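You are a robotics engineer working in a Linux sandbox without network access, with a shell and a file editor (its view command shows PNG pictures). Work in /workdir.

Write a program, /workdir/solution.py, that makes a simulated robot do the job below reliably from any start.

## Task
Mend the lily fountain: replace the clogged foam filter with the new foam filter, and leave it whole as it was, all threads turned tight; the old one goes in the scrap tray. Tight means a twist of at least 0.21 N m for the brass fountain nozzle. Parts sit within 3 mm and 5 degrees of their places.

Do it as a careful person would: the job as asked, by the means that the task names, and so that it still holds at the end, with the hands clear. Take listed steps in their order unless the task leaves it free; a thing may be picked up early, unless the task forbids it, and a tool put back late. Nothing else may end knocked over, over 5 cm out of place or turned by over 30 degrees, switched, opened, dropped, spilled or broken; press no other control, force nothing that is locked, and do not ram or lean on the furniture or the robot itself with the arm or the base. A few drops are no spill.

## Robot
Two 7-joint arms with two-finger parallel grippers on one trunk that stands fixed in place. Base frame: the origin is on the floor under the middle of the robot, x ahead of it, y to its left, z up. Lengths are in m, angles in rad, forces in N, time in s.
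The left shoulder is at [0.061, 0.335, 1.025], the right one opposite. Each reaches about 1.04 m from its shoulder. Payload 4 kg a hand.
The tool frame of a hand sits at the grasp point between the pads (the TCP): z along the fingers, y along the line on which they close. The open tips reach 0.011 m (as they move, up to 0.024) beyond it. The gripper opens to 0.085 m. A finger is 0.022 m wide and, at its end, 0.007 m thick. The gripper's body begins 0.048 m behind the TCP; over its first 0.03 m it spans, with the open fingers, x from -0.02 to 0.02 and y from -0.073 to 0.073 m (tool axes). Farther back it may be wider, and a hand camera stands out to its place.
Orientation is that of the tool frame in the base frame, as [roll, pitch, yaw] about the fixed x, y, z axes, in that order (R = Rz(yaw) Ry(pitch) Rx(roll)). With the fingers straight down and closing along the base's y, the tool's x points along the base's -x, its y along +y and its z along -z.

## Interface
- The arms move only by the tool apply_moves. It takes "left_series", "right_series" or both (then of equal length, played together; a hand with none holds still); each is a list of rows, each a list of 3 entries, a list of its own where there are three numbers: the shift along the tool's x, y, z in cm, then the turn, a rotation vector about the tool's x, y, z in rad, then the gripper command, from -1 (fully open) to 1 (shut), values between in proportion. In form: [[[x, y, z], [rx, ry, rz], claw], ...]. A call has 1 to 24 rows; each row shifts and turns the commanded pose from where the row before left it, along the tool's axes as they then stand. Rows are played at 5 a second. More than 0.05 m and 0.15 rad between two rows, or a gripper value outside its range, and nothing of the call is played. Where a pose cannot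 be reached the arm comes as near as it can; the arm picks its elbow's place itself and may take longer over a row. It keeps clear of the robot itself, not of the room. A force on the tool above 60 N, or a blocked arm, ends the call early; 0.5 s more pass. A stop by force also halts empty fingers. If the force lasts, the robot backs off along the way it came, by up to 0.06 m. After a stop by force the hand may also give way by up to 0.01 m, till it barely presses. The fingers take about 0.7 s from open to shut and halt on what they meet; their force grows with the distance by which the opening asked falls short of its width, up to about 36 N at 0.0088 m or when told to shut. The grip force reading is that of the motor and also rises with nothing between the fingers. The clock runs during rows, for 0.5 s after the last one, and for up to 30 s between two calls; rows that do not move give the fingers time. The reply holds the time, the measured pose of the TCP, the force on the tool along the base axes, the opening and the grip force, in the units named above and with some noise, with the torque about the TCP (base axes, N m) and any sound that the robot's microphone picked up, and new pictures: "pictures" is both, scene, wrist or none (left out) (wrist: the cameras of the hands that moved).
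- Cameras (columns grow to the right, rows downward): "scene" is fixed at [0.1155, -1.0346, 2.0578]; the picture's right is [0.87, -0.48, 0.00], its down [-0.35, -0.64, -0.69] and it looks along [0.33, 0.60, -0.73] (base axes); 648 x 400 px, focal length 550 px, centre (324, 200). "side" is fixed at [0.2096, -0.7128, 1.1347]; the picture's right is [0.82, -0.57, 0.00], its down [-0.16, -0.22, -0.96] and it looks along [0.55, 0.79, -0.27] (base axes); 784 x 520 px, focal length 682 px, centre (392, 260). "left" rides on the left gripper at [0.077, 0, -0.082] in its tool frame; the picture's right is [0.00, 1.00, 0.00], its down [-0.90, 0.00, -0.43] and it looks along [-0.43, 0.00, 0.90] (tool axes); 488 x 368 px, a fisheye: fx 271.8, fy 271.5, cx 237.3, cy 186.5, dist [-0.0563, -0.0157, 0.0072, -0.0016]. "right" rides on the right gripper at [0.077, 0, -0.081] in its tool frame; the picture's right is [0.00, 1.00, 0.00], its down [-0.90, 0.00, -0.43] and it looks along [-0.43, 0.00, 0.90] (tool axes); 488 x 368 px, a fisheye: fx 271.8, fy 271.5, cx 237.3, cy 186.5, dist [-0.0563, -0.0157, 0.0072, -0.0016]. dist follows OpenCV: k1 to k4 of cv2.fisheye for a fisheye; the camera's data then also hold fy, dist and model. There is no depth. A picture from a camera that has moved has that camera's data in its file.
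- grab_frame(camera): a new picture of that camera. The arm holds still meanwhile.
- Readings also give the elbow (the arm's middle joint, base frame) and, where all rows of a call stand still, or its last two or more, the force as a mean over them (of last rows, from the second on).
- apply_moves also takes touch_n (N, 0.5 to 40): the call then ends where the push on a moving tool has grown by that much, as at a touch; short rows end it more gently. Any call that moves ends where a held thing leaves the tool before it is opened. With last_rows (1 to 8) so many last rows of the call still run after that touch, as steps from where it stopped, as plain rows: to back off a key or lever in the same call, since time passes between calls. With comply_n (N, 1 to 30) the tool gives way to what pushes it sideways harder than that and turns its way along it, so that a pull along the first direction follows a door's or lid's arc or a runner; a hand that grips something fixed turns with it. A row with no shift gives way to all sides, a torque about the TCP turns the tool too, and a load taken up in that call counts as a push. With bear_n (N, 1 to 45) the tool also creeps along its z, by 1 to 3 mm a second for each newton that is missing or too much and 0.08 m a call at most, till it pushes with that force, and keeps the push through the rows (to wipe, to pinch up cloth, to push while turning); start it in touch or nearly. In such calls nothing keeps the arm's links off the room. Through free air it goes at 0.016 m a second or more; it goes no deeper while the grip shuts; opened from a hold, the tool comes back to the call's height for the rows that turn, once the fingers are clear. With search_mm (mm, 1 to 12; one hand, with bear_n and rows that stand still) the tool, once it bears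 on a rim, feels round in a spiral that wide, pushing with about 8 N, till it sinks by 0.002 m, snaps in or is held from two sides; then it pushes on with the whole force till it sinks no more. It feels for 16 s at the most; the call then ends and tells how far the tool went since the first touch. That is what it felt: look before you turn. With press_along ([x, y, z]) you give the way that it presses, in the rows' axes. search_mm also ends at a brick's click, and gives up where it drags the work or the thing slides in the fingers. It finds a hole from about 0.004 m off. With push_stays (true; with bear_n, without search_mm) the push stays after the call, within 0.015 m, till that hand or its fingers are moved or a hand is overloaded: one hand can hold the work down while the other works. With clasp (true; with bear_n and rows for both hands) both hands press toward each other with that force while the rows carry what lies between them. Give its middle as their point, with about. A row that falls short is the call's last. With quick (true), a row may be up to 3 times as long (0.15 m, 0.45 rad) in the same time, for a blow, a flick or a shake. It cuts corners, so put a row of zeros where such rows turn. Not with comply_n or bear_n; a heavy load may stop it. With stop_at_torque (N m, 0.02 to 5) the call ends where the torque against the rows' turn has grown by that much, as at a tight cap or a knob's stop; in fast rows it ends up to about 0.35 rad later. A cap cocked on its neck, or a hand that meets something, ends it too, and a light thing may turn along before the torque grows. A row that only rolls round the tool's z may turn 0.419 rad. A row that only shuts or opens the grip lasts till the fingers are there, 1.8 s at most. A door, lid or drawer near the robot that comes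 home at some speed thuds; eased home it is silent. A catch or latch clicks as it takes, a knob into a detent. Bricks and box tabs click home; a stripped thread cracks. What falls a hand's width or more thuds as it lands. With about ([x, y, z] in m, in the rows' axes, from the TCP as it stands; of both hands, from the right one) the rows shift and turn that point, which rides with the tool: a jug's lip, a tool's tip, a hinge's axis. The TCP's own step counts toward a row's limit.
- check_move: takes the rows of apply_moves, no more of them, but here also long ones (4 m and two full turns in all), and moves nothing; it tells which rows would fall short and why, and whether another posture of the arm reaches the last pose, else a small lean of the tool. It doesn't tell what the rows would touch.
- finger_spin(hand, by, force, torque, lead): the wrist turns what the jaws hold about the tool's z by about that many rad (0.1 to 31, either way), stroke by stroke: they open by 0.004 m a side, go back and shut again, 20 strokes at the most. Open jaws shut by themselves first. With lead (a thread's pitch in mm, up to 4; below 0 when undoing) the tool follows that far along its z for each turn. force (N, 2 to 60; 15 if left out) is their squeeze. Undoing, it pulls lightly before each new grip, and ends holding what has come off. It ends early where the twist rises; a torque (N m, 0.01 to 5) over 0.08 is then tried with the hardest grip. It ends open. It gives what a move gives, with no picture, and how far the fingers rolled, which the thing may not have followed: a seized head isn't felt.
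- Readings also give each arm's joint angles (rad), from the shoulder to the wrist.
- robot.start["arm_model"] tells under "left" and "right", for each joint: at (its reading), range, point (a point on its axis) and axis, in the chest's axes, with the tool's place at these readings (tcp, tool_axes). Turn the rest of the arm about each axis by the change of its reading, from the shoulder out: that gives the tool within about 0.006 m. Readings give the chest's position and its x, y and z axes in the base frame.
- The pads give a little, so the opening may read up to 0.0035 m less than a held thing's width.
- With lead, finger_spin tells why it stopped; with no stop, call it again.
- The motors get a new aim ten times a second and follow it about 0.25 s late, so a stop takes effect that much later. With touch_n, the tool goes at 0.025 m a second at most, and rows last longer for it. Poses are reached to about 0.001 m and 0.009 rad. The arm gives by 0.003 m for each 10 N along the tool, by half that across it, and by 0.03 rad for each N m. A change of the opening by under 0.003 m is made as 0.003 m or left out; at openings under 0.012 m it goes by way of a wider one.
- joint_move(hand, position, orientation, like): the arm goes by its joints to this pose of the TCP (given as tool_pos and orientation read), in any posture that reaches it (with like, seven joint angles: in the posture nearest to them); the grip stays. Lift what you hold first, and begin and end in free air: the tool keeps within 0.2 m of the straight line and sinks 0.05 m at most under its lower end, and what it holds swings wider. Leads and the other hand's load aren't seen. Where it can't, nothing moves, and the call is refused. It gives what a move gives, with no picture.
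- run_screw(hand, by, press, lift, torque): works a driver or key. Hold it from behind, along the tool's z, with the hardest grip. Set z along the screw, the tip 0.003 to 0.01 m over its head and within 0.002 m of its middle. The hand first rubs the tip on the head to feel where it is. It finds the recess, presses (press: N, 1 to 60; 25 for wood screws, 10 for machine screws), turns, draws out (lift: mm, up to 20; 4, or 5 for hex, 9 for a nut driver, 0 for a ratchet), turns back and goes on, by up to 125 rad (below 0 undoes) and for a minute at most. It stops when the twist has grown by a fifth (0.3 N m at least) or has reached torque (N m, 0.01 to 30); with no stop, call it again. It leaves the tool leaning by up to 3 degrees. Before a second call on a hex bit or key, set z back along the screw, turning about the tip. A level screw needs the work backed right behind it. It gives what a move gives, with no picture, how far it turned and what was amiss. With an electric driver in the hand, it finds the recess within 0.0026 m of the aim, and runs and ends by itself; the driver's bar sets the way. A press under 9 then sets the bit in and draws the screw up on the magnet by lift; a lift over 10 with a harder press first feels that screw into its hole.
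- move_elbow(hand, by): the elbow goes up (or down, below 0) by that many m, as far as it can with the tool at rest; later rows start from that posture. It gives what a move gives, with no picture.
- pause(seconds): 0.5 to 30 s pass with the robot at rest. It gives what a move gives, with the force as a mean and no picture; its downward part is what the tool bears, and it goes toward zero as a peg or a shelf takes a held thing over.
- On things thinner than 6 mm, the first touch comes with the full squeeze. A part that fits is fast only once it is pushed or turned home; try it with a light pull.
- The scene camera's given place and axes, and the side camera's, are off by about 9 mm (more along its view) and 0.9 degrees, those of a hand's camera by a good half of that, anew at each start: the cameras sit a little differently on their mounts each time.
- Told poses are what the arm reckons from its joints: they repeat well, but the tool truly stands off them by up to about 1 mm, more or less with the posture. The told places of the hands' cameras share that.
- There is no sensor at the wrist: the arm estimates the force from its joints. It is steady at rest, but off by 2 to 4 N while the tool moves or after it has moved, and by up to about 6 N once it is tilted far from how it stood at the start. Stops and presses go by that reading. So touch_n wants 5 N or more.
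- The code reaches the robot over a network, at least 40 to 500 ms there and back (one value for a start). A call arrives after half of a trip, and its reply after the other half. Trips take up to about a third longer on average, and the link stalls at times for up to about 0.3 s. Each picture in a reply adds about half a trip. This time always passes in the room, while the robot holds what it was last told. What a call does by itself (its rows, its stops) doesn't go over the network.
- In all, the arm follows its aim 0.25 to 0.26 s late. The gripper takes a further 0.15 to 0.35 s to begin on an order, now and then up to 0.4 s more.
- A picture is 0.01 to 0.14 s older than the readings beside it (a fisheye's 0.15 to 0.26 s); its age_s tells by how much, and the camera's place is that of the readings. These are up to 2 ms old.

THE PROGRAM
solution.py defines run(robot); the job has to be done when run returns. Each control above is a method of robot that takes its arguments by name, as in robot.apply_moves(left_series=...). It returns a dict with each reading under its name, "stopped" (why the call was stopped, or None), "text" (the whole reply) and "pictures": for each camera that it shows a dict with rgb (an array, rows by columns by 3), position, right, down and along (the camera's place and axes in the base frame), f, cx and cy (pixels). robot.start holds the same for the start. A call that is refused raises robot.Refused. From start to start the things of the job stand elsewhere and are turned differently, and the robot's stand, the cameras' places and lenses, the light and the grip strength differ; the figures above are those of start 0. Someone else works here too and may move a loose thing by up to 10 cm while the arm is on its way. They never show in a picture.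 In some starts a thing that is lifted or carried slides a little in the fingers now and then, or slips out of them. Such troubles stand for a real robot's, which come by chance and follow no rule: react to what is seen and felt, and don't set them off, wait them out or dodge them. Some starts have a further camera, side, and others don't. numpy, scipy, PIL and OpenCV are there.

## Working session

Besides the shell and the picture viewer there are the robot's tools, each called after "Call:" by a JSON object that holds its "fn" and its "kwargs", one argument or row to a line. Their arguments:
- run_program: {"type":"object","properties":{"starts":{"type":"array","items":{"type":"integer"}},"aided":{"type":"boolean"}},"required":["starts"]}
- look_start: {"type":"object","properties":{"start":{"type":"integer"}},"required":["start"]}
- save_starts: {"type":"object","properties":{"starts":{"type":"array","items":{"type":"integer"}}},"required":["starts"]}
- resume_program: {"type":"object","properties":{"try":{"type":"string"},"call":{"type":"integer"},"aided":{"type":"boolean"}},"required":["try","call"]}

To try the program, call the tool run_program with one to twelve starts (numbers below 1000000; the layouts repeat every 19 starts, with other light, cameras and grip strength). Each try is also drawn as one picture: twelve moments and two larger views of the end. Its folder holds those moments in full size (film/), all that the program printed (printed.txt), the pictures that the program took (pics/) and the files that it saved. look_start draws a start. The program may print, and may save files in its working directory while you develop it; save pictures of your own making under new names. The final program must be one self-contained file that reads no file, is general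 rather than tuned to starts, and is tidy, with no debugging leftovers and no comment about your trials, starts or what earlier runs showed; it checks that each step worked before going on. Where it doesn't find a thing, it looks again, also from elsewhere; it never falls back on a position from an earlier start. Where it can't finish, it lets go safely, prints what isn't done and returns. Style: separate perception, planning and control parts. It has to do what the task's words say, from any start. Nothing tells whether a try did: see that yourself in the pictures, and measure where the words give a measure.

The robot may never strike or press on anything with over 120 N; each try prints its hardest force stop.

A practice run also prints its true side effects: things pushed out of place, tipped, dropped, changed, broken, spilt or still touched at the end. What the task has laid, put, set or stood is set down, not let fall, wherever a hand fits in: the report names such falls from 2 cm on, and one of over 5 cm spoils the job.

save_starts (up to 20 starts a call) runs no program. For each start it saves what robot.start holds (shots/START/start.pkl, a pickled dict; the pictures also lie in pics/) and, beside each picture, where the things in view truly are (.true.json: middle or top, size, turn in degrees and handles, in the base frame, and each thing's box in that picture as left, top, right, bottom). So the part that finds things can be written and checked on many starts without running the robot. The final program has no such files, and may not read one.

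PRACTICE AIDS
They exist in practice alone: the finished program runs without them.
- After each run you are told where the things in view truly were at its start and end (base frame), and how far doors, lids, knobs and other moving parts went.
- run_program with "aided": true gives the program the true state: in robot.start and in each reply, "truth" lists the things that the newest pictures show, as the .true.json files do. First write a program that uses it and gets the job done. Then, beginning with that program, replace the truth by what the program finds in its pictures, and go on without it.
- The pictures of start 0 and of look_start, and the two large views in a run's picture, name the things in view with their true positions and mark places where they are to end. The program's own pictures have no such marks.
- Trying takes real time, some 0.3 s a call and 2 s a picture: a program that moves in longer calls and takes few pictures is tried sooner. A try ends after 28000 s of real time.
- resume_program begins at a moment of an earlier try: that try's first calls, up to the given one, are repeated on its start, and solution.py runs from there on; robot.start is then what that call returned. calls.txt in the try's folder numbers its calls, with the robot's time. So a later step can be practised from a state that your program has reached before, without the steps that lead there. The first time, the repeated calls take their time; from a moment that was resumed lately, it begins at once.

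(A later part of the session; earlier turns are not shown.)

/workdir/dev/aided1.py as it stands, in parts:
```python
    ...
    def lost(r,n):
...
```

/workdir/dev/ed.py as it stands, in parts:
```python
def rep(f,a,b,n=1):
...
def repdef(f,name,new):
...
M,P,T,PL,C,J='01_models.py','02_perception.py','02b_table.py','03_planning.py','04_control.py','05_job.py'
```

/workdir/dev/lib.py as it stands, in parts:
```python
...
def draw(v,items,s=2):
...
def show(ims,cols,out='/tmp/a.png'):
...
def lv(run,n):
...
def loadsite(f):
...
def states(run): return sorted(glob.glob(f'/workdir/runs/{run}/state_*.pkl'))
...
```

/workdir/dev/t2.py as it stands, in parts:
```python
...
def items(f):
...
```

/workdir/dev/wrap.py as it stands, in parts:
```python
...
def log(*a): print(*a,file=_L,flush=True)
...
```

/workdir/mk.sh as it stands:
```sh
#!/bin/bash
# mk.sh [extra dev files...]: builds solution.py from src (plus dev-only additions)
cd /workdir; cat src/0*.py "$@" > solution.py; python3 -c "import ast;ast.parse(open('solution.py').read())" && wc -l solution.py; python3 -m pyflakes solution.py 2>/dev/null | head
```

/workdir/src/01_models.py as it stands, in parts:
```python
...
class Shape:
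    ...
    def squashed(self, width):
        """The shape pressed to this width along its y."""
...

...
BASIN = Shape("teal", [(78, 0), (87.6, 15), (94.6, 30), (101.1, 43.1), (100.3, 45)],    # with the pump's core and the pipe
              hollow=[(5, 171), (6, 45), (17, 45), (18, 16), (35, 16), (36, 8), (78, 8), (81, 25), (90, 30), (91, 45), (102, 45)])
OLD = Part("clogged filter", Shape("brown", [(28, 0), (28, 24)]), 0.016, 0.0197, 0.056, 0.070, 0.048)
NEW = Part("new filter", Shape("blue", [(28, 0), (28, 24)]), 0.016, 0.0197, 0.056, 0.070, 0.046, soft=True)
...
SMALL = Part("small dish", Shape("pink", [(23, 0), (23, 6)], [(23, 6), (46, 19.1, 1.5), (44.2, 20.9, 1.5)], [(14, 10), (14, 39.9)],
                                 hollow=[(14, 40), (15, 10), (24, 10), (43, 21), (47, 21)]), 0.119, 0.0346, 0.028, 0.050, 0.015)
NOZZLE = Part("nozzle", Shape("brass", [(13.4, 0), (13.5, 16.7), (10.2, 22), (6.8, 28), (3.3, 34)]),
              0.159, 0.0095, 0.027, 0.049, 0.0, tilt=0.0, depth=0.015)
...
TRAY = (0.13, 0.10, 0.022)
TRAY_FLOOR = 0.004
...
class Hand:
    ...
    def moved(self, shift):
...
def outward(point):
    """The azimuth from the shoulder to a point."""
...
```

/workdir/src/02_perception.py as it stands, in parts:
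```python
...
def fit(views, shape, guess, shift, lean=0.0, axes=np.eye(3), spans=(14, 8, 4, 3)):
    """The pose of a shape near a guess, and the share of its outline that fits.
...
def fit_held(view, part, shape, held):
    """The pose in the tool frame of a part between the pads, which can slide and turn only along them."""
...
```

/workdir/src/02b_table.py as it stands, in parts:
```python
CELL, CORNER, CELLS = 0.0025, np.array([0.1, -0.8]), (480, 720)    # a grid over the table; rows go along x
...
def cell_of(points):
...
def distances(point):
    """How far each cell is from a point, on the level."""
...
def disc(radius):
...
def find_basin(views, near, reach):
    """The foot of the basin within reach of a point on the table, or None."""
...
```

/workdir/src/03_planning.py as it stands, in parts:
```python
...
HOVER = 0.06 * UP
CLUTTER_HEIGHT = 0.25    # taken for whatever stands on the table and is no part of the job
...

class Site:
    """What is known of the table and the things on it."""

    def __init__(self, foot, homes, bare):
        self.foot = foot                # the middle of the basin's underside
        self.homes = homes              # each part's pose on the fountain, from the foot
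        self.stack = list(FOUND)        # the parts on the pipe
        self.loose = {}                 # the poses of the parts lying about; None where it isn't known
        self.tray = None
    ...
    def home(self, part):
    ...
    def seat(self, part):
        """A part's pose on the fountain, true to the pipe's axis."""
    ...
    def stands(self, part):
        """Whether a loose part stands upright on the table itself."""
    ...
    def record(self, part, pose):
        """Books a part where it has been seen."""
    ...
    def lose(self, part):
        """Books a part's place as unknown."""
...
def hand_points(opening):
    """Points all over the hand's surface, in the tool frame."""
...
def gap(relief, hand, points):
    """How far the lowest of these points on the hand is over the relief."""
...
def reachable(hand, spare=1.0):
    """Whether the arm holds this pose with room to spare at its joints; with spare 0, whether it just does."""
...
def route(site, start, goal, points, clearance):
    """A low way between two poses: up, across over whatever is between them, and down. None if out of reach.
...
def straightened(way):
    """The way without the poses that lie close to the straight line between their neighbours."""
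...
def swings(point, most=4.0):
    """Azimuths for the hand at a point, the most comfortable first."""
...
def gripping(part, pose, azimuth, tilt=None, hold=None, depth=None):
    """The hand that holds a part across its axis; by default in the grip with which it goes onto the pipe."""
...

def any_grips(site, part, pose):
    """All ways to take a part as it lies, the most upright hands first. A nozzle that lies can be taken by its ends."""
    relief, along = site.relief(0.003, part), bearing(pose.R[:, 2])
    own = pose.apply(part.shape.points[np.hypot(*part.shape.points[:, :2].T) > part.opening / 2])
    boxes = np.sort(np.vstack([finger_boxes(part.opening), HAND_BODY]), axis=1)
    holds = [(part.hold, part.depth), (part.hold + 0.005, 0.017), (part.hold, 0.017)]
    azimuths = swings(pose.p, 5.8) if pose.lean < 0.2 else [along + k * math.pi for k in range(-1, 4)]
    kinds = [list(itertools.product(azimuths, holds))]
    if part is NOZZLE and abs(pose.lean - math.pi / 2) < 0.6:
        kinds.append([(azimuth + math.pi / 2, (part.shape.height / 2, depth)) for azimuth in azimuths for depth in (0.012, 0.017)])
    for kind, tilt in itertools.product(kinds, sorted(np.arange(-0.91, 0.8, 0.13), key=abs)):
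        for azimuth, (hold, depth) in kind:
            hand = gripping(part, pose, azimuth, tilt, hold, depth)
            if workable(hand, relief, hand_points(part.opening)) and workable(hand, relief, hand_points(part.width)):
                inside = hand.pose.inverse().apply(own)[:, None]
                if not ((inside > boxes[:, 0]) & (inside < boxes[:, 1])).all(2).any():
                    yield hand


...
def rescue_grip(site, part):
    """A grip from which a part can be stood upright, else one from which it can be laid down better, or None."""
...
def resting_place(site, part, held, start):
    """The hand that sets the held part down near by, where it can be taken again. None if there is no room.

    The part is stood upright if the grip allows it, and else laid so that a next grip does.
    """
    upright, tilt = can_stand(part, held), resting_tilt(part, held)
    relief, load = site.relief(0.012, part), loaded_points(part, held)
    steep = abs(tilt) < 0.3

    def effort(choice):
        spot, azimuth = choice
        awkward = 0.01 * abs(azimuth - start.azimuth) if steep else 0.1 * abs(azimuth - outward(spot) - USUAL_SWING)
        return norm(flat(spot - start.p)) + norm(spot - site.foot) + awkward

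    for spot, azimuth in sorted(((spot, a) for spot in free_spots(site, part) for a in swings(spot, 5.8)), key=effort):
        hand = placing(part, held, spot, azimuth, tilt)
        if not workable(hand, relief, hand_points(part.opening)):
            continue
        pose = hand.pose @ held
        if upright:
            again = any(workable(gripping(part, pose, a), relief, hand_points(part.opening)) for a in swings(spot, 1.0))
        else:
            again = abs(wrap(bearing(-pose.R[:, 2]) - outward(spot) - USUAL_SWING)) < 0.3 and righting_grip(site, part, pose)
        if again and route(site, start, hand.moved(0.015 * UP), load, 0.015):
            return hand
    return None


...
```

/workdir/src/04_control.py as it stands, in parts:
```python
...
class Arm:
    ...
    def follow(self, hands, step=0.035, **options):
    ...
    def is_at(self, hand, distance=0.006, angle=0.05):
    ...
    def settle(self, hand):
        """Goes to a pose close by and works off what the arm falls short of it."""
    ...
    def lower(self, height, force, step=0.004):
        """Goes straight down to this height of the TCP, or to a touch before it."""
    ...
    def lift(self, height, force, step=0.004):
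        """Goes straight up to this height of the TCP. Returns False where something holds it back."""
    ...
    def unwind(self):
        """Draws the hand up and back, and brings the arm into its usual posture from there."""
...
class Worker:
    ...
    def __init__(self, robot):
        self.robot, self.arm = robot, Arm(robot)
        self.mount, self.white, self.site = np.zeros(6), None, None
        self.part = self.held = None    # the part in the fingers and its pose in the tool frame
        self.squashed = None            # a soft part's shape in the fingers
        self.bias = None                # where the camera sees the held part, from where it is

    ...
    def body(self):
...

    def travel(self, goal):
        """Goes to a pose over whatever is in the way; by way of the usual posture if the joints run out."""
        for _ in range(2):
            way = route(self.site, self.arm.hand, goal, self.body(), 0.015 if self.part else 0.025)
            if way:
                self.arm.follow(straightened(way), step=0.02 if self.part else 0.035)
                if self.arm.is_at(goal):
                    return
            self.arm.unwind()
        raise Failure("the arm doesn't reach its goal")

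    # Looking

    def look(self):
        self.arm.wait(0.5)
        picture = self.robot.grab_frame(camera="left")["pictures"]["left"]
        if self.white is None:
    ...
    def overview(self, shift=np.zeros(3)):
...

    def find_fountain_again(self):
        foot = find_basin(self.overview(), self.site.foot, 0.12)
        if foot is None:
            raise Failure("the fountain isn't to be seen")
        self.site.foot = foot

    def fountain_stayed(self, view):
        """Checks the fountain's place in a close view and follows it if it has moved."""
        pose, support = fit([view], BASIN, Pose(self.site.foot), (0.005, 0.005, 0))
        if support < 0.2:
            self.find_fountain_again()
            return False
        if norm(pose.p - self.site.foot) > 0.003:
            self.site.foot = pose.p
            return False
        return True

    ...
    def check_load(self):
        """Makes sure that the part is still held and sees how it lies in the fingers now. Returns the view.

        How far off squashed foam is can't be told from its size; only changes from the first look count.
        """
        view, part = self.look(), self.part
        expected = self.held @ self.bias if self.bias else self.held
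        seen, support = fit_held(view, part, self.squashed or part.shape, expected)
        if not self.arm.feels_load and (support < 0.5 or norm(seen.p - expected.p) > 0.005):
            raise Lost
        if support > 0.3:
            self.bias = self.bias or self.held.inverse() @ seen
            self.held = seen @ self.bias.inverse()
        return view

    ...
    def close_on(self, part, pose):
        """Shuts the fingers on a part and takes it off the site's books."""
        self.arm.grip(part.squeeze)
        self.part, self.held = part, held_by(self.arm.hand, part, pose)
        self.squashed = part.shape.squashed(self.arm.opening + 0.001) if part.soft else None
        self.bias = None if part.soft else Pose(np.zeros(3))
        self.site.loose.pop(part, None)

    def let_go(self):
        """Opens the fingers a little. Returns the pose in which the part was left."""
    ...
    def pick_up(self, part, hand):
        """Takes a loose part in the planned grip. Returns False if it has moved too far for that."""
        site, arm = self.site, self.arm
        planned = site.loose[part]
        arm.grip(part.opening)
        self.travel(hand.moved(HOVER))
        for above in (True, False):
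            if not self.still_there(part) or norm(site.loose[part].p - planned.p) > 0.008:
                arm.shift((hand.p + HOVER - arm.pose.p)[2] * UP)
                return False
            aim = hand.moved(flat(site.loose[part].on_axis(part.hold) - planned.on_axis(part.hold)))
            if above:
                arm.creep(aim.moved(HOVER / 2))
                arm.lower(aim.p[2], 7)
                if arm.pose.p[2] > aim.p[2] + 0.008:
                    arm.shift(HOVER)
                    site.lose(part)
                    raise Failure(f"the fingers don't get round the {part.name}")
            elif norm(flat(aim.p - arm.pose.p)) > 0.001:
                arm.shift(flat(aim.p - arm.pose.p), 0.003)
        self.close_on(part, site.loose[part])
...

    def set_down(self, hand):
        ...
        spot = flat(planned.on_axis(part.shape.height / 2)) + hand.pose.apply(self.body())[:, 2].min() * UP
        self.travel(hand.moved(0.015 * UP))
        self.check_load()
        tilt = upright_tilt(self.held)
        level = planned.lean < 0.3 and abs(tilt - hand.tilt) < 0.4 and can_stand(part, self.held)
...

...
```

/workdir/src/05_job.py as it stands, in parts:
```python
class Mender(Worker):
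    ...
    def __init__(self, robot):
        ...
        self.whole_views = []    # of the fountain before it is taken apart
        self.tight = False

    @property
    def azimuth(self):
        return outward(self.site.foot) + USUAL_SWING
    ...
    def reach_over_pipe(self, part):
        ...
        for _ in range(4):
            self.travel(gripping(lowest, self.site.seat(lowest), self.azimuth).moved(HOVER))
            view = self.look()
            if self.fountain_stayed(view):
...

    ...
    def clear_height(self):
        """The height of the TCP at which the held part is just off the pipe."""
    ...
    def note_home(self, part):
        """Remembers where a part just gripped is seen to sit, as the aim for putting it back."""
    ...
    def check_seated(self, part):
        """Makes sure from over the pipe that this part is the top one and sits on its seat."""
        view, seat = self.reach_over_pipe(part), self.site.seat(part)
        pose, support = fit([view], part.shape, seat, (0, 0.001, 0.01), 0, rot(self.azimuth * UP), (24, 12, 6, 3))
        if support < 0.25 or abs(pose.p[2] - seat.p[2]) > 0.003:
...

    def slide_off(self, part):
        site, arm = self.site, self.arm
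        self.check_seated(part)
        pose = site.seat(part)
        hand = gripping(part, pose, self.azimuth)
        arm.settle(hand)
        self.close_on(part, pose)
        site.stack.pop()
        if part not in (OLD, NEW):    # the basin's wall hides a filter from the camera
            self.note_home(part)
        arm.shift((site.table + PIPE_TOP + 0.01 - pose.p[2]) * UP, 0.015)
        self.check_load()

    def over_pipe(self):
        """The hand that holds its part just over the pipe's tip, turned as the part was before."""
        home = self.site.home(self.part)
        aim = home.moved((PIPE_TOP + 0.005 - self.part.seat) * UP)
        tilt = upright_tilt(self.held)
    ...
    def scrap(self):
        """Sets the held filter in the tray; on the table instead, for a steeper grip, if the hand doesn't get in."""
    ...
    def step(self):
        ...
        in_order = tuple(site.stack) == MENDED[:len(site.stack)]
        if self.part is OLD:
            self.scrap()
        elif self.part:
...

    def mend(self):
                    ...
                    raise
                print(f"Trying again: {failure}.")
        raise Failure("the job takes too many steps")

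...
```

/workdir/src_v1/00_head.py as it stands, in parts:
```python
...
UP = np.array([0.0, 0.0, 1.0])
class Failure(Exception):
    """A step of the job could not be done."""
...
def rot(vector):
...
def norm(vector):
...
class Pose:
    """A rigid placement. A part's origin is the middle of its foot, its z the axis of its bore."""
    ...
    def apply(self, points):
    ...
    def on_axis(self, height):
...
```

View /tmp/a.png

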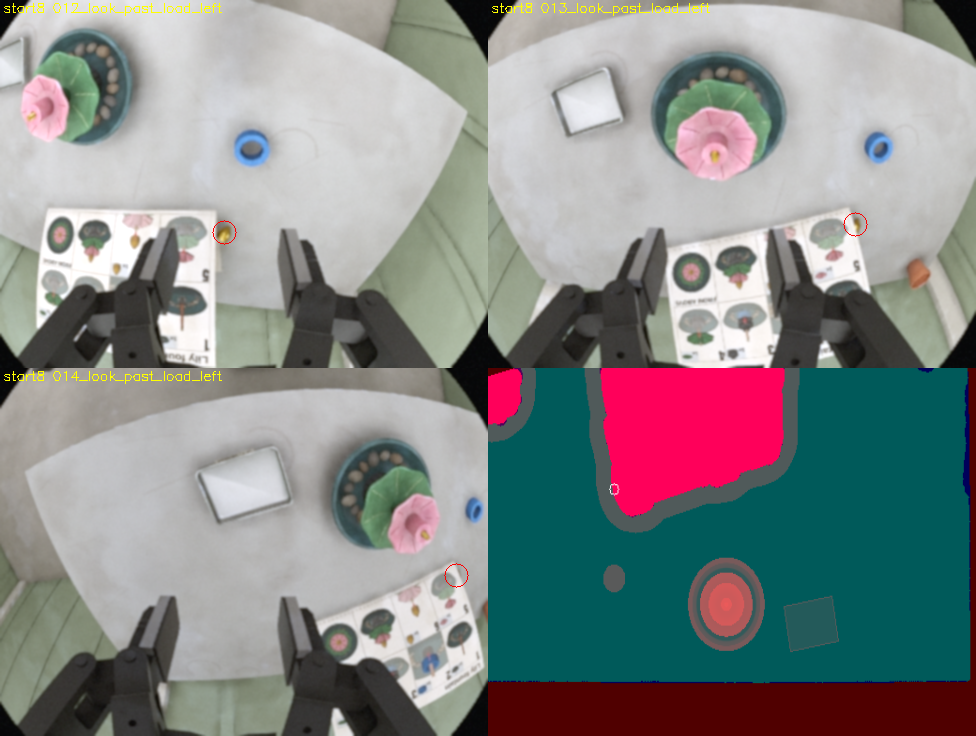

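```bash
cd /workdir; for d in runs/01[0-4]_*; do if grep -q 'slipped' $d/printed.txt 2>/dev/null && ! grep -q DROP $d/log.txt; then echo "$d $(grep slipped $d/printed.txt | tr '\n' ' ')"; grep -B0 'left the tool' $d/log.txt | sed 's/ q \[[^]]*\]//' | cut -c1-90 | head -3; fi; done; ls -d runs/01[0-4]_* | wc -l
```

```text
runs/012_start1 The new filter has slipped out of the fingers. The new filter has slipped out of the fingers. 
#264 388s lower>shift 24 6 [0.6175, 0.1588, 0.9075] F [1.8, 0.8, 4.1] w 0.0475 2.5 stopped
runs/013_start0 The small dish has slipped out of the fingers. The large dish has slipped out of the fingers. The pump cover has slipped out of the fingers. The clogged filter has slipped out of the fingers. 
#158 277s slide_off>shift 5 [0.6185, -0.0278, 0.9461] F [-0.9, 0.3, 0.1] w 0.0147 0.1 stop
--
#200 351s travel>follow 19 [0.6195, -0.0172, 0.9262] F [-0.7, 1.4, -0.1] w 0.0491 0.0 stop
runs/013_start2 The nozzle has slipped out of the fingers. The large dish has slipped out of the fingers. The pump cover has slipped out of the fingers. The clogged filter has slipped out of the fingers. 
#65 125s travel>follow 19 [0.7353, 0.2232, 0.9187] F [1.3, 1.7, 0.1] w 0.0 25.8 stopped in
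--
#116 199s slide_off>shift 8 [0.7261, 0.1382, 0.958] F [0.3, 2.2, -0.3] w 0.0149 0.0 stoppe
runs/014_start0 The pump cover has slipped out of the fingers. 
#133 222s slide_off>shift 12 [0.6187, -0.0279, 0.8832] F [-1.0, 0.3, 0.0] w 0.0199 0.1 sto
runs/014_start6 The nozzle has slipped out of the fingers. The nozzle has slipped out of the fingers. The nozzle has slipped out of the fingers. 
#92 186s unwind>follow 10 [0.6393, 0.1411, 0.9971] F [1.0, 1.0, -0.1] w 0.0 29.0 stopped i
runs/014_start7 The large dish has slipped out of the fingers. 
#115 184s slide_off>shift 8 [0.5765, 0.1627, 0.9181] F [-0.9, 0.4, -0.6] w 0.0149 0.1 stop
--
#227 354s lower>shift 9 6 [0.5781, 0.163, 0.8047] F [-0.6, 1.5, 0.4] w 0.0529 31.8 stopped
runs/014_start9 The nozzle has slipped out of the fingers. 
35
```

```bash
cd /workdir; n=$(grep -n DROP runs/014_start5/log.txt | cut -d: -f1); sed -n "$n,\$p" runs/014_start5/log.txt | grep 'find_part\|inspect\|STEP\|!\|record' | sed 's/loose.*//' | cut -c1-150 | head -50
```

```text
  !step Lost()
     find_part in search: [([615.0, 40.0, 748.0], 1.17, 0.3), ([662.0, -21.0, 742.0], 0.31, 0.1)]
     find_part in inspect: [([595.0, 63.0, 772.0], 2.48, 0.18)]
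  =inspect nozzle False guess err [  6.7  -9.5 -18.2] lean 67/147 final 
     find_part in search: [([651.0, -117.0, 739.0], 0.12, 0.22), ([505.0, 90.0, 769.0], 2.95, 0.22), ([679.0, 153.0, 741.0], 0.11, 0.17)]
     find_part in inspect: []
  =inspect nozzle False guess err [  55.1 -172.7  -17. ] lean 7/147 final 
     find_part in inspect: []
  =inspect nozzle False guess err [-91.7  34.4 -21.2] lean 169/147 final 
  =step STEP call 149 hold small dish stack ['clogg', 'pump ', 'large'] 
  =record small dish [679.3 160.5 740.1] err [0.3 1.4 0.1] lean 0/0
  =step STEP call 158 hold None stack ['clogg', 'pump ', 'large'] 
     find_part in search: [([597.0, 55.0, 764.0], 1.99, 0.3), ([566.0, 17.0, 874.0], 1.42, 0.24), ([661.0, 85.0, 740.0], 0.24, 0.19)]
     find_part in inspect: [([576.0, 35.0, 898.0], 2.52, 0.21), ([586.0, 65.0, 802.0], 0.9, 0.2)]
  =inspect nozzle False guess err [ 16.  -10.8 -15.7] lean 114/147 final 
     find_part in inspect: [([559.0, 45.0, 870.0], 0.72, 0.18), ([605.0, 76.0, 759.0], 1.36, 0.12), ([565.0, 24.0, 773.0], 3.07, 0.05)]
  =inspect nozzle False guess err [-17.1 -29.6 103.2] lean 81/147 final 
     find_part in search: [([542.0, 27.0, 873.0], 0.73, 0.2), ([493.0, 93.0, 766.0], 1.95, 0.16), ([571.0, 22.0, 771.0], 3.03, 0.11)]
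     find_part in inspect: [([565.0, 48.0, 874.0], 0.85, 0.22), ([533.0, 58.0, 772.0], 3.1, 0.12)]
  =inspect nozzle False guess err [-41.7 -31.9 112.3] lean 42/147 final 
  =step STEP call 233 hold large dish stack ['clogg', 'pump '] 
  =record large dish [680.2 319.7 739.8] err [0.2 0.7 0.1] lean 0/0
  =step STEP call 242 hold None stack ['clogg', 'pump '] 
     find_part in search: [([590.0, 68.0, 786.0], 2.29, 0.84), ([539.0, 23.0, 858.0], 0.89, 0.32), ([652.0, -17.0, 759.0], 1.9, 0.19)]
     find_part in inspect: [([594.0, 61.0, 770.0], 0.38, 0.67), ([568.0, 48.0, 877.0], 3.12, 0.15)]
  =inspect nozzle True guess err [ 2.5 -0.3  1.7] lean 131/147 final err [-2.6  8.5 12.9] lean 22/147
  =record nozzle [594.4  60.5 770.1] err [-2.6  8.5 12.9] lean 22/147
  =step STEP call 260 hold None stack ['clogg', 'pump '] 
  =step STEP call 271 hold pump cover stack ['clogg'] 
  =record pump cover [ 480.3 -120.5  739.8] err [ 1.6  0.4 -0.4] lean 0/0
  =step STEP call 280 hold None stack ['clogg'] 
     find_part in search: [([572.0, 66.0, 761.0], 0.36, 0.64), ([528.0, 76.0, 874.0], 2.68, 0.34), ([542.0, 48.0, 815.0], 1.41, 0.33)]
     find_part in inspect: [([564.0, 70.0, 771.0], 1.6, 0.55), ([560.0, 15.0, 827.0], 1.03, 0.17), ([560.0, 59.0, 870.0], 0.02, 0.09)]
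  =inspect nozzle True guess err [-3.5  1.1  6.6] lean 20/90 final err [-0.3  0.9  0.6] lean 92/90
  =record nozzle [563.5  70.3 771.1] err [-0.3  0.9  0.6] lean 92/90
  =step STEP call 298 hold None stack ['clogg'] 
  !step Failure('something is in the way of the hand')
  !step Failure('something is in the way of the hand')
  !step Failure('something is in the way of the hand')
  !step Failure('something is in the way of the hand')
  !step Failure('something is in the way of the hand')
  !step Failure('something is in the way of the hand')
```

```bash
cd /workdir; cat > /tmp/v.py <<'E'
exec(open('dev/lib.py').read())
f=[x for x in states('014_start5') if '298' in x][0]
s=loadsite(f); p=s.loose[NOZZLE]; print(p.p-s.foot, p.R[:,2]*10, (p.on_axis(0.017)-s.foot)*1000, outward(s.foot))
for st in ([OLD],[]):
    s.stack=st; t=time.time(); g=list(any_grips(s,NOZZLE,p)); print(len(g),[(round(h.azimuth,2),round(h.tilt,2)) for h in g[:8]], rescue_grip(s,NOZZLE), time.time()-t)
import re
L=open('runs/014_start5/log.txt').read().split('\n'); i=[k for k,l in enumerate(L) if 'STEP call 298' in l][0]; ns=[int(l.split()[1]) for l in L[:i] if l.startswith('   snap')][-4:]
show([draw(lv('014_start5',n),[(NOZZLE.shape,p)],1) for n in ns],2)
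E
python3 /tmp/v.py
```

```text
[0. 0. 0.] [ 8.3 -5.5 -0.3] [15.9 35.6 30.9] -0.5539025730850254
0 [] None 0.10946416854858398
5 [(4.13, np.float64(0.26)), (4.13, np.float64(0.26)), (0.98, np.float64(-0.65)), (0.98, np.float64(-0.65)), (0.98, np.float64(-0.78))] Hand(p=array([0.6, 0.1, 0.8]), azimuth=4.126137941656577, tilt=np.float64(0.2599999999999999)) 0.09905219078063965
```

View /tmp/a.png

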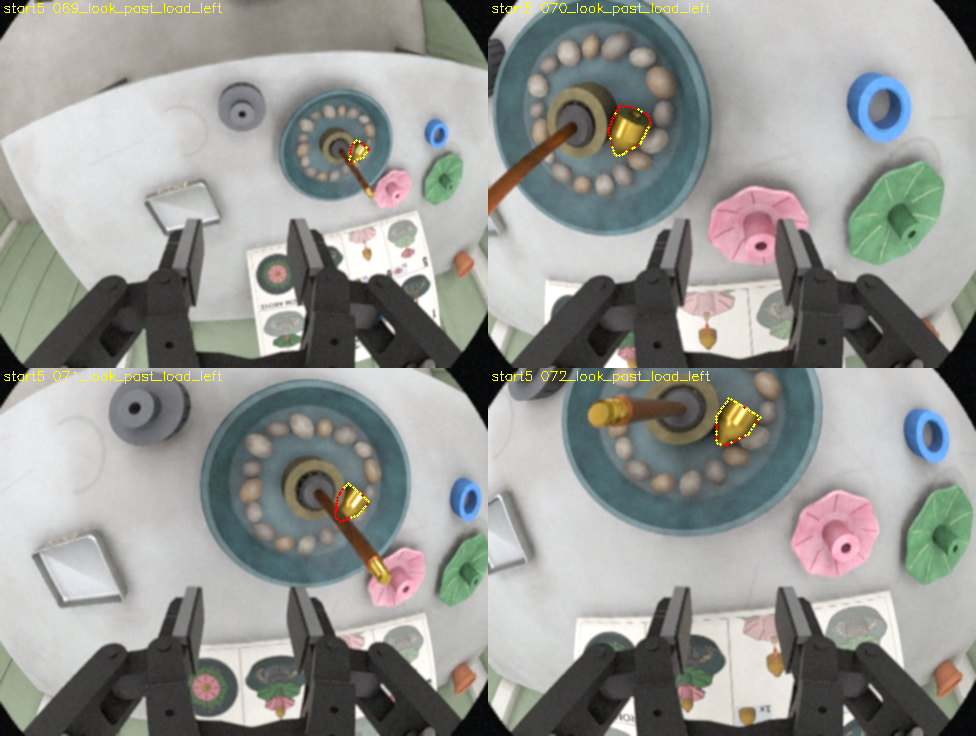

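```bash
cd /workdir; for s in 7 0 3 10 12 17; do grep -h 'locate_tray\|record clogged\|check_load clogged' runs/014_start$s/log.txt | grep -v '^#\|snap' | cut -c1-130; echo; done
```

```text
  =check_load clogged filter held [ 6.8 -0.2 31.3] tilt 0.70 err [ 9.7  0.5 -1.5] lean 3/0
  =locate_tray [ 560.  -157.5  739.5] [-2.   1.5 -4.5]
  =check_load clogged filter held [ 3.8 -0.2 34.2] tilt 0.67 err [ 9.2 -3.5 -9.7] lean 32/37
  =check_load clogged filter held [ 2.9 -0.3 35.8] tilt 0.66 err [14.4 -5.6 -3.8] lean 0/5
  =record clogged filter [ 557.  -155.1  739.8] err [13.8 -2.9 -4.3] lean 9/0
  =locate_tray [ 562.5 -160.   739.5] [ 0.5 -1.  -4.5]

  =check_load clogged filter held [13.3 -0.4 21.8] tilt 0.75 err [ 0.6 -0.2 -0.8] lean 0/0
  =locate_tray [ 720.  -260.   739.4] [-2.  -1.  -4.6]
  =check_load clogged filter held [13.6 -0.2 22.1] tilt 0.76 err [ 0.9 -0.1 -1.2] lean 15/14
  =check_load clogged filter held [13.4 -0.3 21.7] tilt 0.76 err [ 0.9 -0.9 -0.5] lean 0/0
  =record clogged filter [ 720.2 -260.1  743.5] err [ 1.2 -0.1 -0.5] lean 0/0
  =locate_tray [ 720.  -260.   739.4] [-2.  -1.  -4.6]

  =check_load clogged filter held [13.1 -0.1 22.5] tilt 0.75 err [ 0.4 -0.5 -0.2] lean 0/0
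  =locate_tray [ 792.5 -120.   739.5] [-1.5  0.  -4.5]
  =check_load clogged filter held [12.8 -0.2 22.5] tilt 0.75 err [ 0.2  0.  -0.6] lean 14/14
  =check_load clogged filter held [12.9  0.  21.9] tilt 0.75 err [ 0.2  0.3 -0.1] lean 0/0
  =record clogged filter [ 792.9 -120.5  743.6] err [-0.1 -0.5 -0.4] lean 0/0
  =locate_tray [ 792.5 -120.   739.5] [-1.5  0.  -4.5]

  =check_load clogged filter held [12.7  0.9 21.9] tilt 0.76 err [1.  1.6 0.1] lean 1/0
  =locate_tray [ 542.5 -105.   739.1] [-2.5  1.  -4.9]
  =check_load clogged filter held [12.7  0.8 21.8] tilt 0.75 err [ 1.1  0.8 -1.1] lean 37/37
  =check_load clogged filter held [12.5  0.7 22.2] tilt 0.76 err [ 2.3  0.5 -0.8] lean 0/0
  =record clogged filter [ 541.4 -105.1  744.1] err [ 1.6 -0.2  0.1] lean 1/0
  =locate_tray [ 547.5 -102.5  739.1] [ 2.5  3.5 -4.9]

  =check_load clogged filter held [13.3 -0.1 22.5] tilt 0.75 err [ 0.4 -1.3  0.1] lean 0/0
  =locate_tray [ 560.  -117.5  740. ] [-1.   0.5 -4. ]
  =check_load clogged filter held [13.1 -0.4 22.3] tilt 0.75 err [ 0.1 -0.9 -0.1] lean 37/37
  =check_load clogged filter held [13.9 -0.4 22.2] tilt 0.75 err [-0.5 -1.3 -0.1] lean 0/0
  =record clogged filter [ 560.6 -119.   743.6] err [ 0.4 -1.9 -0.4] lean 1/0
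  =locate_tray [ 560.  -117.5  740. ] [-1.   0.5 -4. ]

  =check_load clogged filter held [12.4 -0.  22.3] tilt 0.76 err [ 1.   0.2 -0.5] lean 0/0
  =locate_tray [515.  -80.  738.8] [-1.   4.  -5.2]
  =check_load clogged filter held [12.3  0.  22.3] tilt 0.76 err [ 0.5 -0.3 -1. ] lean 38/38
  =check_load clogged filter held [12.5  0.  22.7] tilt 0.76 err [ 1.8  0.1 -1.5] lean 0/0
  =record clogged filter [514.1 -79.6 743.3] err [ 1.2 -0.6 -0.7] lean 1/0
  =locate_tray [515.  -80.  738.8] [-1.   4.  -5.2]
```

```bash
cd /workdir; n=$(grep -n 'check_load clogged' runs/014_start7/log.txt | head -1 | cut -d: -f1); sed -n "$((n-12)),$((n+40))p" runs/014_start7/log.txt | grep -v 'settle' | sed 's/ q \[[^]]*\]//; s/loose.*//' | cut -c1-140
```

```text
#180 284s travel>follow 18 [0.5761, 0.1623, 0.8399] F [-0.6, 0.9, 0.7] w 0.0705 0.1 
   snap 37 reach_over_pipe
     fit in fountain_stayed: sup 0.48 d [ 0.6 -0.1  0. ]
  =fountain_stayed True [ 0.6 -0.2 -1. ]
     fit in check_seated: sup 0.53 d [ 0.1 -0.4  0.6]
#183 289s creep>follow 4 12 [0.5761, 0.1621, 0.78] F [-0.2, 0.8, 1.7] w 0.0705 0.1 
#184 290s creep>follow 1 12 [0.577, 0.1622, 0.7812] F [-0.4, 0.6, 0.6] w 0.0705 0.0 
#185 290s creep>follow 1 12 [0.5766, 0.1626, 0.7807] F [0.6, 0.4, 0.3] w 0.0705 0.1 
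#186 292s close_on>grip 1 [0.5764, 0.1618, 0.7806] F [0.6, 0.6, 0.4] w 0.054 33.4 
#187 295s slide_off>shift 12 [0.5762, 0.1615, 0.9466] F [0.1, 0.7, 1.0] w 0.0467 4.5 
   snap 38 check_load
     fit in near: sup 0.74 d [11.1  1.3 -2.5]
  =check_load clogged filter held [ 6.8 -0.2 31.3] tilt 0.70 err [ 9.7  0.5 -1.5] lean 3/0
  =step STEP call 189 hold clogged filter stack [] 
#190 302s travel>follow 19 [0.5657, -0.1582, 0.9249] F [0.3, 0.6, 1.3] w 0.0467 4.2 
   snap 39 look_past_load
  =locate_tray [ 560.  -157.5  739.5] [-2.   1.5 -4.5]
   snap 40 check_load
     fit in near: sup 0.97 d [ 3.1 -1.1 -2.6]
  =check_load clogged filter held [ 3.8 -0.2 34.2] tilt 0.67 err [ 9.2 -3.5 -9.7] lean 32/37
#195 308s travel>follow 8 [0.5417, -0.1518, 0.7869] F [0.0, 1.9, 0.6] w 0.0467 4.1 
   snap 41 check_load
     fit in near: sup 0.95 d [ 1.6 -0.6 -0.6]
  =check_load clogged filter held [ 2.9 -0.3 35.8] tilt 0.66 err [14.4 -5.6 -3.8] lean 0/5
#198 310s creep>follow 1 12 [0.5413, -0.151, 0.7831] F [0.7, 1.8, 0.2] w 0.0467 4.5 
#199 312s lower>shift 5 5 [0.5422, -0.1502, 0.7704] F [1.5, 2.0, 4.1] w 0.0467 4.3 
#200 313s let_go>grip 1 [0.5418, -0.1509, 0.7701] F [0.0, 1.9, 1.9] w 0.0656 0.0 
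#201 314s set_down>shift 4 [0.5405, -0.1506, 0.8298] F [-0.1, 0.6, 1.6] w 0.0656 0.0 
   snap 42 set_down
     fit in set_down: sup 0.50 d [-3.8  1.9 -0.6]
  =record clogged filter [ 557.  -155.1  739.8] err [13.8 -2.9 -4.3] lean 9/0
#204 318s travel>follow 7 [0.5641, -0.1594, 0.9234] F [-0.6, 0.7, 0.7] w 0.0656 0.0 
   snap 43 look_past_load
  =locate_tray [ 562.5 -160.   739.5] [ 0.5 -1.  -4.5]
  =step STEP call 206 hold None stack [] 
#207 321s pick_up>grip 1 [0.5645, -0.1593, 0.9236] F [-0.5, 1.0, 1.2] w 0.0705 0.1 
#208 326s travel>follow 24 [0.6186, 0.2959, 0.8838] F [-1.4, 0.4, 0.4] w 0.0705 0.1 
#209 328s travel>follow 4 [0.6257, 0.3523, 0.8255] F [-0.9, -0.8, 0.9] w 0.0705 0.0 
   snap 44 still_there
     fit in still_there: sup 1.00 d [1.2 1.  0. ]
  =still_there new filter True err [ 1.5 -0.8 -0.2] lean 0/0
#212 331s creep>follow 3 12 [0.6277, 0.3543, 0.795] F [-1.2, -0.5, 1.5] w 0.0705 0.0 
#213 333s lower>shift 8 7 [0.6284, 0.3542, 0.7642] F [-0.3, -0.1, 0.7] w 0.0705 0.0 
   snap 45 still_there
     fit in still_there: sup 0.97 d [-0.1  0.1  0. ]
  =still_there new filter True err [ 1.4 -0.7 -0.2] lean 0/0
#216 336s close_on>grip 1 [0.6283, 0.3544, 0.7649] F [-0.3, 0.0, 1.6] w 0.0451 3.8 
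#217 337s pick_up>shift 2 [0.6281, 0.3543, 0.7794] F [0.0, 0.3, 0.4] w 0.0451 4.0 
   snap 46 check_load
     fit in near: sup 1.00 d [ 0.4 -0.6  0.1]
  =check_load new filter held [13.8  0.  21.5] tilt 0.75 err [ 0.1  0.4 -0. ] lean 0/0
  =step STEP call 219 hold new filter stack [] 
#220 343s travel>follow 21 [0.576, 0.1616, 0.9407] F [0.2, -0.6, 1.3] w 0.0451 4.0 
```

```bash
cd /workdir; for d in runs/01[234]_start*; do n=$(grep -n 'check_load clogged' $d/log.txt | head -1 | cut -d: -f1); [ -n "$n" ] && echo "$d $(sed -n "$((n-8)),$((n))p" $d/log.txt | grep 'close_on\|slide_off>shift' | sed 's/.* w /w /; s/ q .*//' | tr '\n' ' ') $(sed -n ${n}p $d/log.txt | cut -c28-)"; done; cat > /tmp/v.py <<'E'
exec(open('dev/lib.py').read())
def snap(run):
    L=open(f'runs/{run}/log.txt').read().split('\n'); i=[k for k,l in enumerate(L) if 'check_load clogged' in l][0]; return [int(l.split()[1]) for l in L[:i] if l.startswith('   snap')][-1]
show([draw(lv(r,snap(r)),[],1) for r in ('014_start7','014_start3')],2)
E
python3 /tmp/v.py
```

```text
runs/012_start1 w 0.0539 21.0 w 0.0539 21.5  r held [12.2 -0.1 21.9] tilt 0.75 err [ 1.3  0.7 -0.2] lean 0/0
runs/012_start3 w 0.0553 29.4 w 0.0553 29.8  r held [13.2  0.  22.4] tilt 0.75 err [ 0.6 -0.4  0.3] lean 0/0
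runs/013_start10 w 0.0551 27.3 w 0.0551 27.2  r held [12.9  0.8 22.4] tilt 0.75 err [ 0.6  1.5 -0.2] lean 0/0
runs/013_start11 w 0.0542 36.4 w 0.0542 36.7  r held [13.2 -0.4 22.3] tilt 0.75 err [-0.3  0.1 -1.5] lean 0/0
runs/013_start4 w 0.0549 37.0 w 0.0543 36.2  r held [13.8  0.2 22.9] tilt 0.76 err [ 1.3 -0.7 -0.9] lean 0/0
runs/013_start5 w 0.056 39.5 w 0.056 39.1  r held [12.9  0.2 22.4] tilt 0.76 err [1.5 0.3 0.3] lean 0/0
runs/013_start7 w 0.054 32.7 w 0.054 32.3  r held [13.2 -0.7 21.7] tilt 0.75 err [ 1.1 -0.6  0.1] lean 0/0
runs/014_start0 w 0.0544 21.3 w 0.0544 21.2  r held [13.3 -0.4 21.8] tilt 0.75 err [ 0.6 -0.2 -0.8] lean 0/0
runs/014_start10 w 0.0551 27.7 w 0.0551 27.8  r held [12.7  0.9 21.9] tilt 0.76 err [1.  1.6 0.1] lean 1/0
runs/014_start12 w 0.0551 43.4 w 0.0551 43.1  r held [13.3 -0.1 22.5] tilt 0.75 err [ 0.4 -1.3  0.1] lean 0/0
runs/014_start17 w 0.0541 25.8 w 0.0541 25.7  r held [12.4 -0.  22.3] tilt 0.76 err [ 1.   0.2 -0.5] lean 0/0
runs/014_start3 w 0.0553 28.9 w 0.0553 29.6  r held [13.1 -0.1 22.5] tilt 0.75 err [ 0.4 -0.5 -0.2] lean 0/0
runs/014_start7 w 0.054 33.4 w 0.0467 4.5  r held [ 6.8 -0.2 31.3] tilt 0.70 err [ 9.7  0.5 -1.5] lean 3/0
runs/014_start8 w 0.0552 31.8 w 0.0552 31.8  r held [12.8  0.3 22.6] tilt 0.75 err [ 0.9  0.2 -0.6] lean 0/0
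```

View /tmp/a.png

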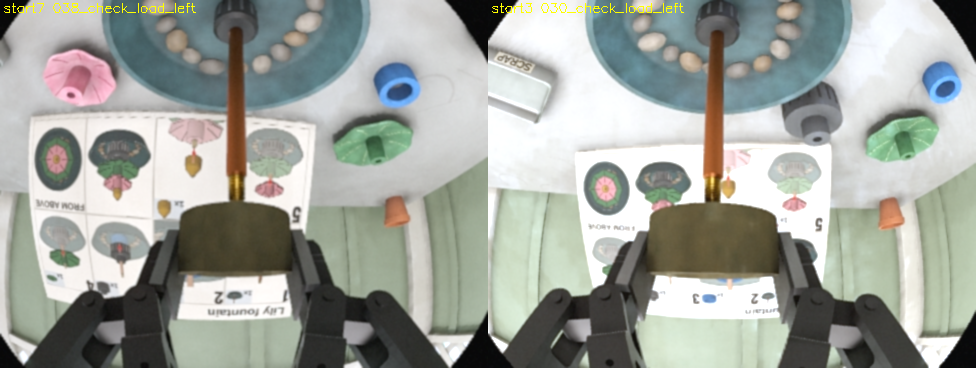

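```bash
cd /workdir; cat > /tmp/e2.py <<'E'
exec(open('dev/ed.py').read())
rep(M,'0.056, 0.070, 0.048)','0.056, 0.070, 0.048, soft=True)')
rep(C,'''        self.squashed = None            # a soft part's shape in the fingers
''','')
rep(C,'''        seen, support = fit_held(view, part, self.squashed or part.shape, expected)
''','''        shape = part.shape.squashed(self.arm.opening + 0.001) if part.soft else part.shape
        seen, support = fit_held(view, part, shape, expected)
''')
rep(C,'''        self.squashed = part.shape.squashed(self.arm.opening + 0.001) if part.soft else None
''','')
repdef(C,'travel','''
    def travel(self, goal):
        """Goes to a pose over whatever is in the way; by way of the usual posture if the joints run out."""
        arm = self.arm
        for _ in range(2):
            way = route(self.site, arm.hand, goal, self.body(), 0.015 if self.part else 0.025)
            if way:
                arm.follow(straightened(way), step=0.02 if self.part else 0.03)
                if arm.is_at(goal):
                    return
            bumped = way and "force" in (arm.reading["stopped"] or "")
            arm.unwind()
            if bumped:
                raise Failure("the hand has met something on its way")
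        raise Failure("the arm doesn't reach its goal")
''')
repdef(C,'find_fountain_again','''
    def take_stock(self):
        """Looks over the table again: follows the fountain and books the parts that have moved as lost."""
        site, views = self.site, self.overview()
        foot = find_basin(views, site.foot, 0.12)
        if foot is None:
            raise Failure("the fountain isn't to be seen")
        if norm(foot - site.foot) > 0.005:
            site.foot = foot
        for part in [part for part in site.loose if site.stands(part)]:
            if fit(views, part.shape, site.loose[part], (0.004, 0.004, 0))[1] < 0.25:
                site.lose(part)
''')
rep(C,'self.find_fountain_again()','self.take_stock()')
rep(C,'''        self.travel(hand.moved(0.015 * UP))
        self.check_load()
''','''        self.travel(hand.moved(HOVER))
        self.check_load()
''')
rep(PL,'route(site, start, hand.moved(0.015 * UP), load, 0.015)','route(site, start, hand.moved(HOVER), load, 0.015)')
repdef(PL,'heights','''
    def loose_heights(self, without=None):
        """The height over the table of the loose parts on each cell."""
        things = [(part.shape, pose) for part, pose in self.loose.items() if pose is not None and part is not without]
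        return height_map(things, self.table)

    def heights(self, without=None):
        """The height over the table of all that stands on each cell."""
        fountain = [(BASIN, Pose(self.foot))] + [(part.shape, self.home(part)) for part in self.stack]
        layers = [CLUTTER_HEIGHT * cv2.morphologyEx(self.top * ~self.ground, cv2.MORPH_OPEN, disc(0.02)),
                  height_map(fountain, self.table), self.loose_heights(without)]
        if self.tray is not None:
            rim = footprint(self.tray.apply(np.array([(x / 2, y / 2, 0) for x in (-1, 1) for y in (-1, 1)]) * TRAY))
            layers.append(cv2.polylines(cv2.fillConvexPoly(np.zeros(CELLS), rim, TRAY_FLOOR), [rim], True, TRAY[2]))
        return np.max(layers, axis=0).astype("f4")
''')
rep(PL,'''class Site:''','''def footprint(points):
    """The outline on the grid of a convex body with these points."""
    return cv2.convexHull(np.c_[cell_of(points)[::-1]].astype("i4"))


def height_map(things, table):
    """How high over the table these shapes, each with its pose, reach on each cell."""
    layers = [np.zeros(CELLS)]
    for shape, pose in things:
        if shape.hollow is not None and pose.lean < 0.2:
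            layers.append(np.interp(distances(pose.p), *shape.hollow, right=-1) + pose.p[2] - table)
        else:
            layers += [cv2.fillConvexPoly(np.zeros(CELLS), footprint(points), points[:, 2].max() - table)
                       for points in map(pose.apply, shape.pieces)]
    return np.max(layers, axis=0).astype("f4")


class Site:''')
rep(PL,'''def any_grips(''','''def pipe_grip(site, part):
    """The hand that takes a part off the pipe, turned clear of whatever has fallen beside it."""
    relief = cv2.dilate(site.loose_heights(), disc(0.005)) + site.table
    hands = [gripping(part, site.seat(part), azimuth) for azimuth in swings(site.foot)]
    return next((hand for hand in hands if reachable(hand, 0.0) and gap(relief, hand, hand_points(part.opening)) > 0.001), hands[0])


def any_grips(''')
rep(J,'''            self.travel(gripping(lowest, self.site.seat(lowest), self.azimuth).moved(HOVER))
''','''            self.travel(pipe_grip(self.site, lowest).moved(HOVER))
''')
rep(J,'''0, rot(self.azimuth * UP), (24, 12, 6, 3))''','''0, rot(self.arm.hand.azimuth * UP), (24, 12, 6, 3))''')
repdef(J,'slide_off','''
    def slide_off(self, part):
        site, arm = self.site, self.arm
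        self.check_seated(part)
        hand = pipe_grip(site, part)
        arm.settle(hand)
        self.close_on(part, site.seat(part))
        site.stack.pop()
        if not part.soft:    # the basin's wall hides a filter from the camera
            self.note_home(part)
        clear = self.clear_height()
        if not any(arm.lift(clear, force, 0.005) for force in (12, 20)):
            arm.lower(hand.p[2], 12)
            site.record(part, self.let_go())
            raise Failure(f"the {part.name} sticks on the pipe")
        self.check_load()
''')
rep(J,'''        self.tight = False

    @property''','''        self.tight = False
        self.in_doubt = False    # whether a step has failed since the table was last looked over

    @property''')
rep(J,'''        if self.part is OLD:
            self.scrap()''','''        if self.in_doubt:
            self.in_doubt = False
            self.take_stock()
        elif self.part is OLD:
            self.scrap()''')
rep(J,'''                print(f"Trying again: {failure}.")''','''                print(f"Trying again: {failure}.")
                self.in_doubt = True''')
E
python3 /tmp/e2.py; cat > /tmp/v.py <<'E'
exec(open('dev/lib.py').read())
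n=0
for f in sorted(glob.glob('runs/01[34]_*/state_*.pkl')):
    s=loadsite(f)
    if not s.stack or s.part: continue
    p=s.stack[-1]; p=SMALL if p is NOZZLE else p
    h=pipe_grip(s,p); sw=h.azimuth-outward(s.foot); n+=1
    if abs(sw-0.45)>1e-6: print(f,p.name,round(sw,2),{k.name[:5]:None if q is None else ((q.p-s.foot)*1000).round().tolist() for k,q in s.loose.items()})
print(n)
E
python3 /tmp/v.py | cut -c1-250; cat dev/plan.py
```

```text
runs/014_start4/state_101.pkl small dish 1.95 {'new f': [-116.0, 175.0, -1.0], 'nozzl': [1.0, 34.0, 136.0]}
runs/014_start5/state_298.pkl clogged filter 1.95 {'new f': [0.0, 239.0, 0.0], 'nozzl': [2.0, 45.0, 31.0], 'small': [118.0, 135.0, 0.0], 'large': [118.0, 294.0, 0.0], 'pump ': [-81.0, -146.0, 0.0]}
runs/014_start6/state_079.pkl small dish 1.45 {'new f': [-28.0, 173.0, -0.0], 'nozzl': [-72.0, 37.0, 162.0]}
runs/014_start6/state_111.pkl small dish 1.45 {'new f': [-28.0, 173.0, -0.0], 'nozzl': [-71.0, 37.0, 161.0]}
150
exec(open('/workdir/dev/lib.py').read())
import os
ims=[]
for r in sorted(glob.glob('/workdir/runs/'+sys.argv[1]+'*')):
    r=os.path.basename(r); s=loadsite(states(r)[0]); t0=time.time(); notes=[]
    if s.loose[NEW] is None: s.record(NEW,Pose(np.array([0.694,0.31,s.table])))
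    az=outward(s.foot)+USUAL_SWING; cur=[replace(s.hand,azimuth=wrap(s.hand.azimuth))]
    def go(goal,pts,cl,tag):
        w=route(s,cur[0],goal,pts,cl)
        if w is None: notes.append('NOROUTE '+tag)
        else:
            bad=[h for h in w[1:-1] if not reachable(h,0.5) and norm(wrist_of(h))<0.72]
            if bad: notes.append(f'unreach {tag} {len(bad)} d {min(norm(wrist_of(h)) for h in bad):.2f} sw {min(h.azimuth-outward(h.p) for h in bad):.2f}')
        cur[0]=goal
    for part in FOUND[::-1]:
        low=SMALL if part is NOZZLE else part
        go(gripping(low,s.seat(low),az).moved(HOVER),hand_points(part.opening),0.025,'to '+part.name)
        h=gripping(part,s.seat(part),az+(4.0 if part is NOZZLE else 0)); held=held_by(h,part,s.seat(part)); s.stack.pop()
        cur[0]=h.moved((PIPE_TOP+0.007-part.seat)*UP)
        if part is OLD:
            g=viewpoint(s,s.tray.p,0.27,STRAIGHT_ON,loaded_points(part,held)); go(g,loaded_points(part,held),0.015,'trayview')
            rel=s.relief(0.0); hs=[placing(OLD,held,s.tray.p+TRAY_FLOOR*UP,a,0.75) for a in swings(s.tray.p)]
            k=next((k for k,h in enumerate(hs) if workable(h,rel,hand_points(OLD.width))),None)
            if k!=0: notes.append(f'tray swing {k}')
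            g=hs[k or 0]
        else: g=resting_place(s,part,held,cur[0])
        if g is None: notes.append('NOROOM '+part.name); break
        go(g.moved(0.015*UP),loaded_points(part,held),0.015,'park '+part.name); s.record(part,g.pose@held); cur[0]=g.moved(HOVER)
    m=sitemap(s); cv2.putText(m,r,(3,14),0,0.5,(255,255,0),1); ims.append(m[:260,20:440])
    for part in MENDED:
        g=working_grip(s,part)
        if g is None: notes.append('NOGRIP '+part.name); break
        go(g.moved(HOVER),hand_points(part.opening),0.025,'fetch '+part.name); held=held_by(g,part,s.loose.pop(part)); cur[0]=g.moved(0.015*UP)
        go(gripping(part,s.seat(part),az).moved((PIPE_TOP+0.005-part.seat)*UP),loaded_points(part,held),0.015,'bring '+part.name); s.stack.append(part); cur[0]=gripping(part,s.seat(part),az).moved(HOVER)
    nv=[viewpoint(s,s.foot+0.06*UP,0.25,k,hand_points(0.05)) is not None for k in ALL_ROUND]
    print(r,round(time.time()-t0,1),sum(nv),notes)
show(ims,3)
```

```bash
cd /workdir; sed -i "s/go(g.moved(0.015\*UP),loaded_points(part,held),0.015,'park/go(g.moved(HOVER),loaded_points(part,held),0.015,'park/" dev/plan.py; python3 dev/plan.py 014 | cut -c1-200; echo '{}' > dev/drops.json; ./mk.sh dev/wrap.py
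```

```text
014_start0 1.9 3 []
014_start10 1.5 4 ['NOGRIP new filter']
014_start11 1.9 3 []
014_start12 2.0 4 []
014_start17 1.9 4 []
014_start3 2.0 3 []
014_start4 1.9 3 []
014_start5 1.7 3 ['unreach to small dish 6 d 0.71 sw 2.37']
014_start6 1.9 3 []
014_start7 2.0 4 []
014_start8 1.9 4 []
014_start9 2.0 3 []
1781 solution.py
```

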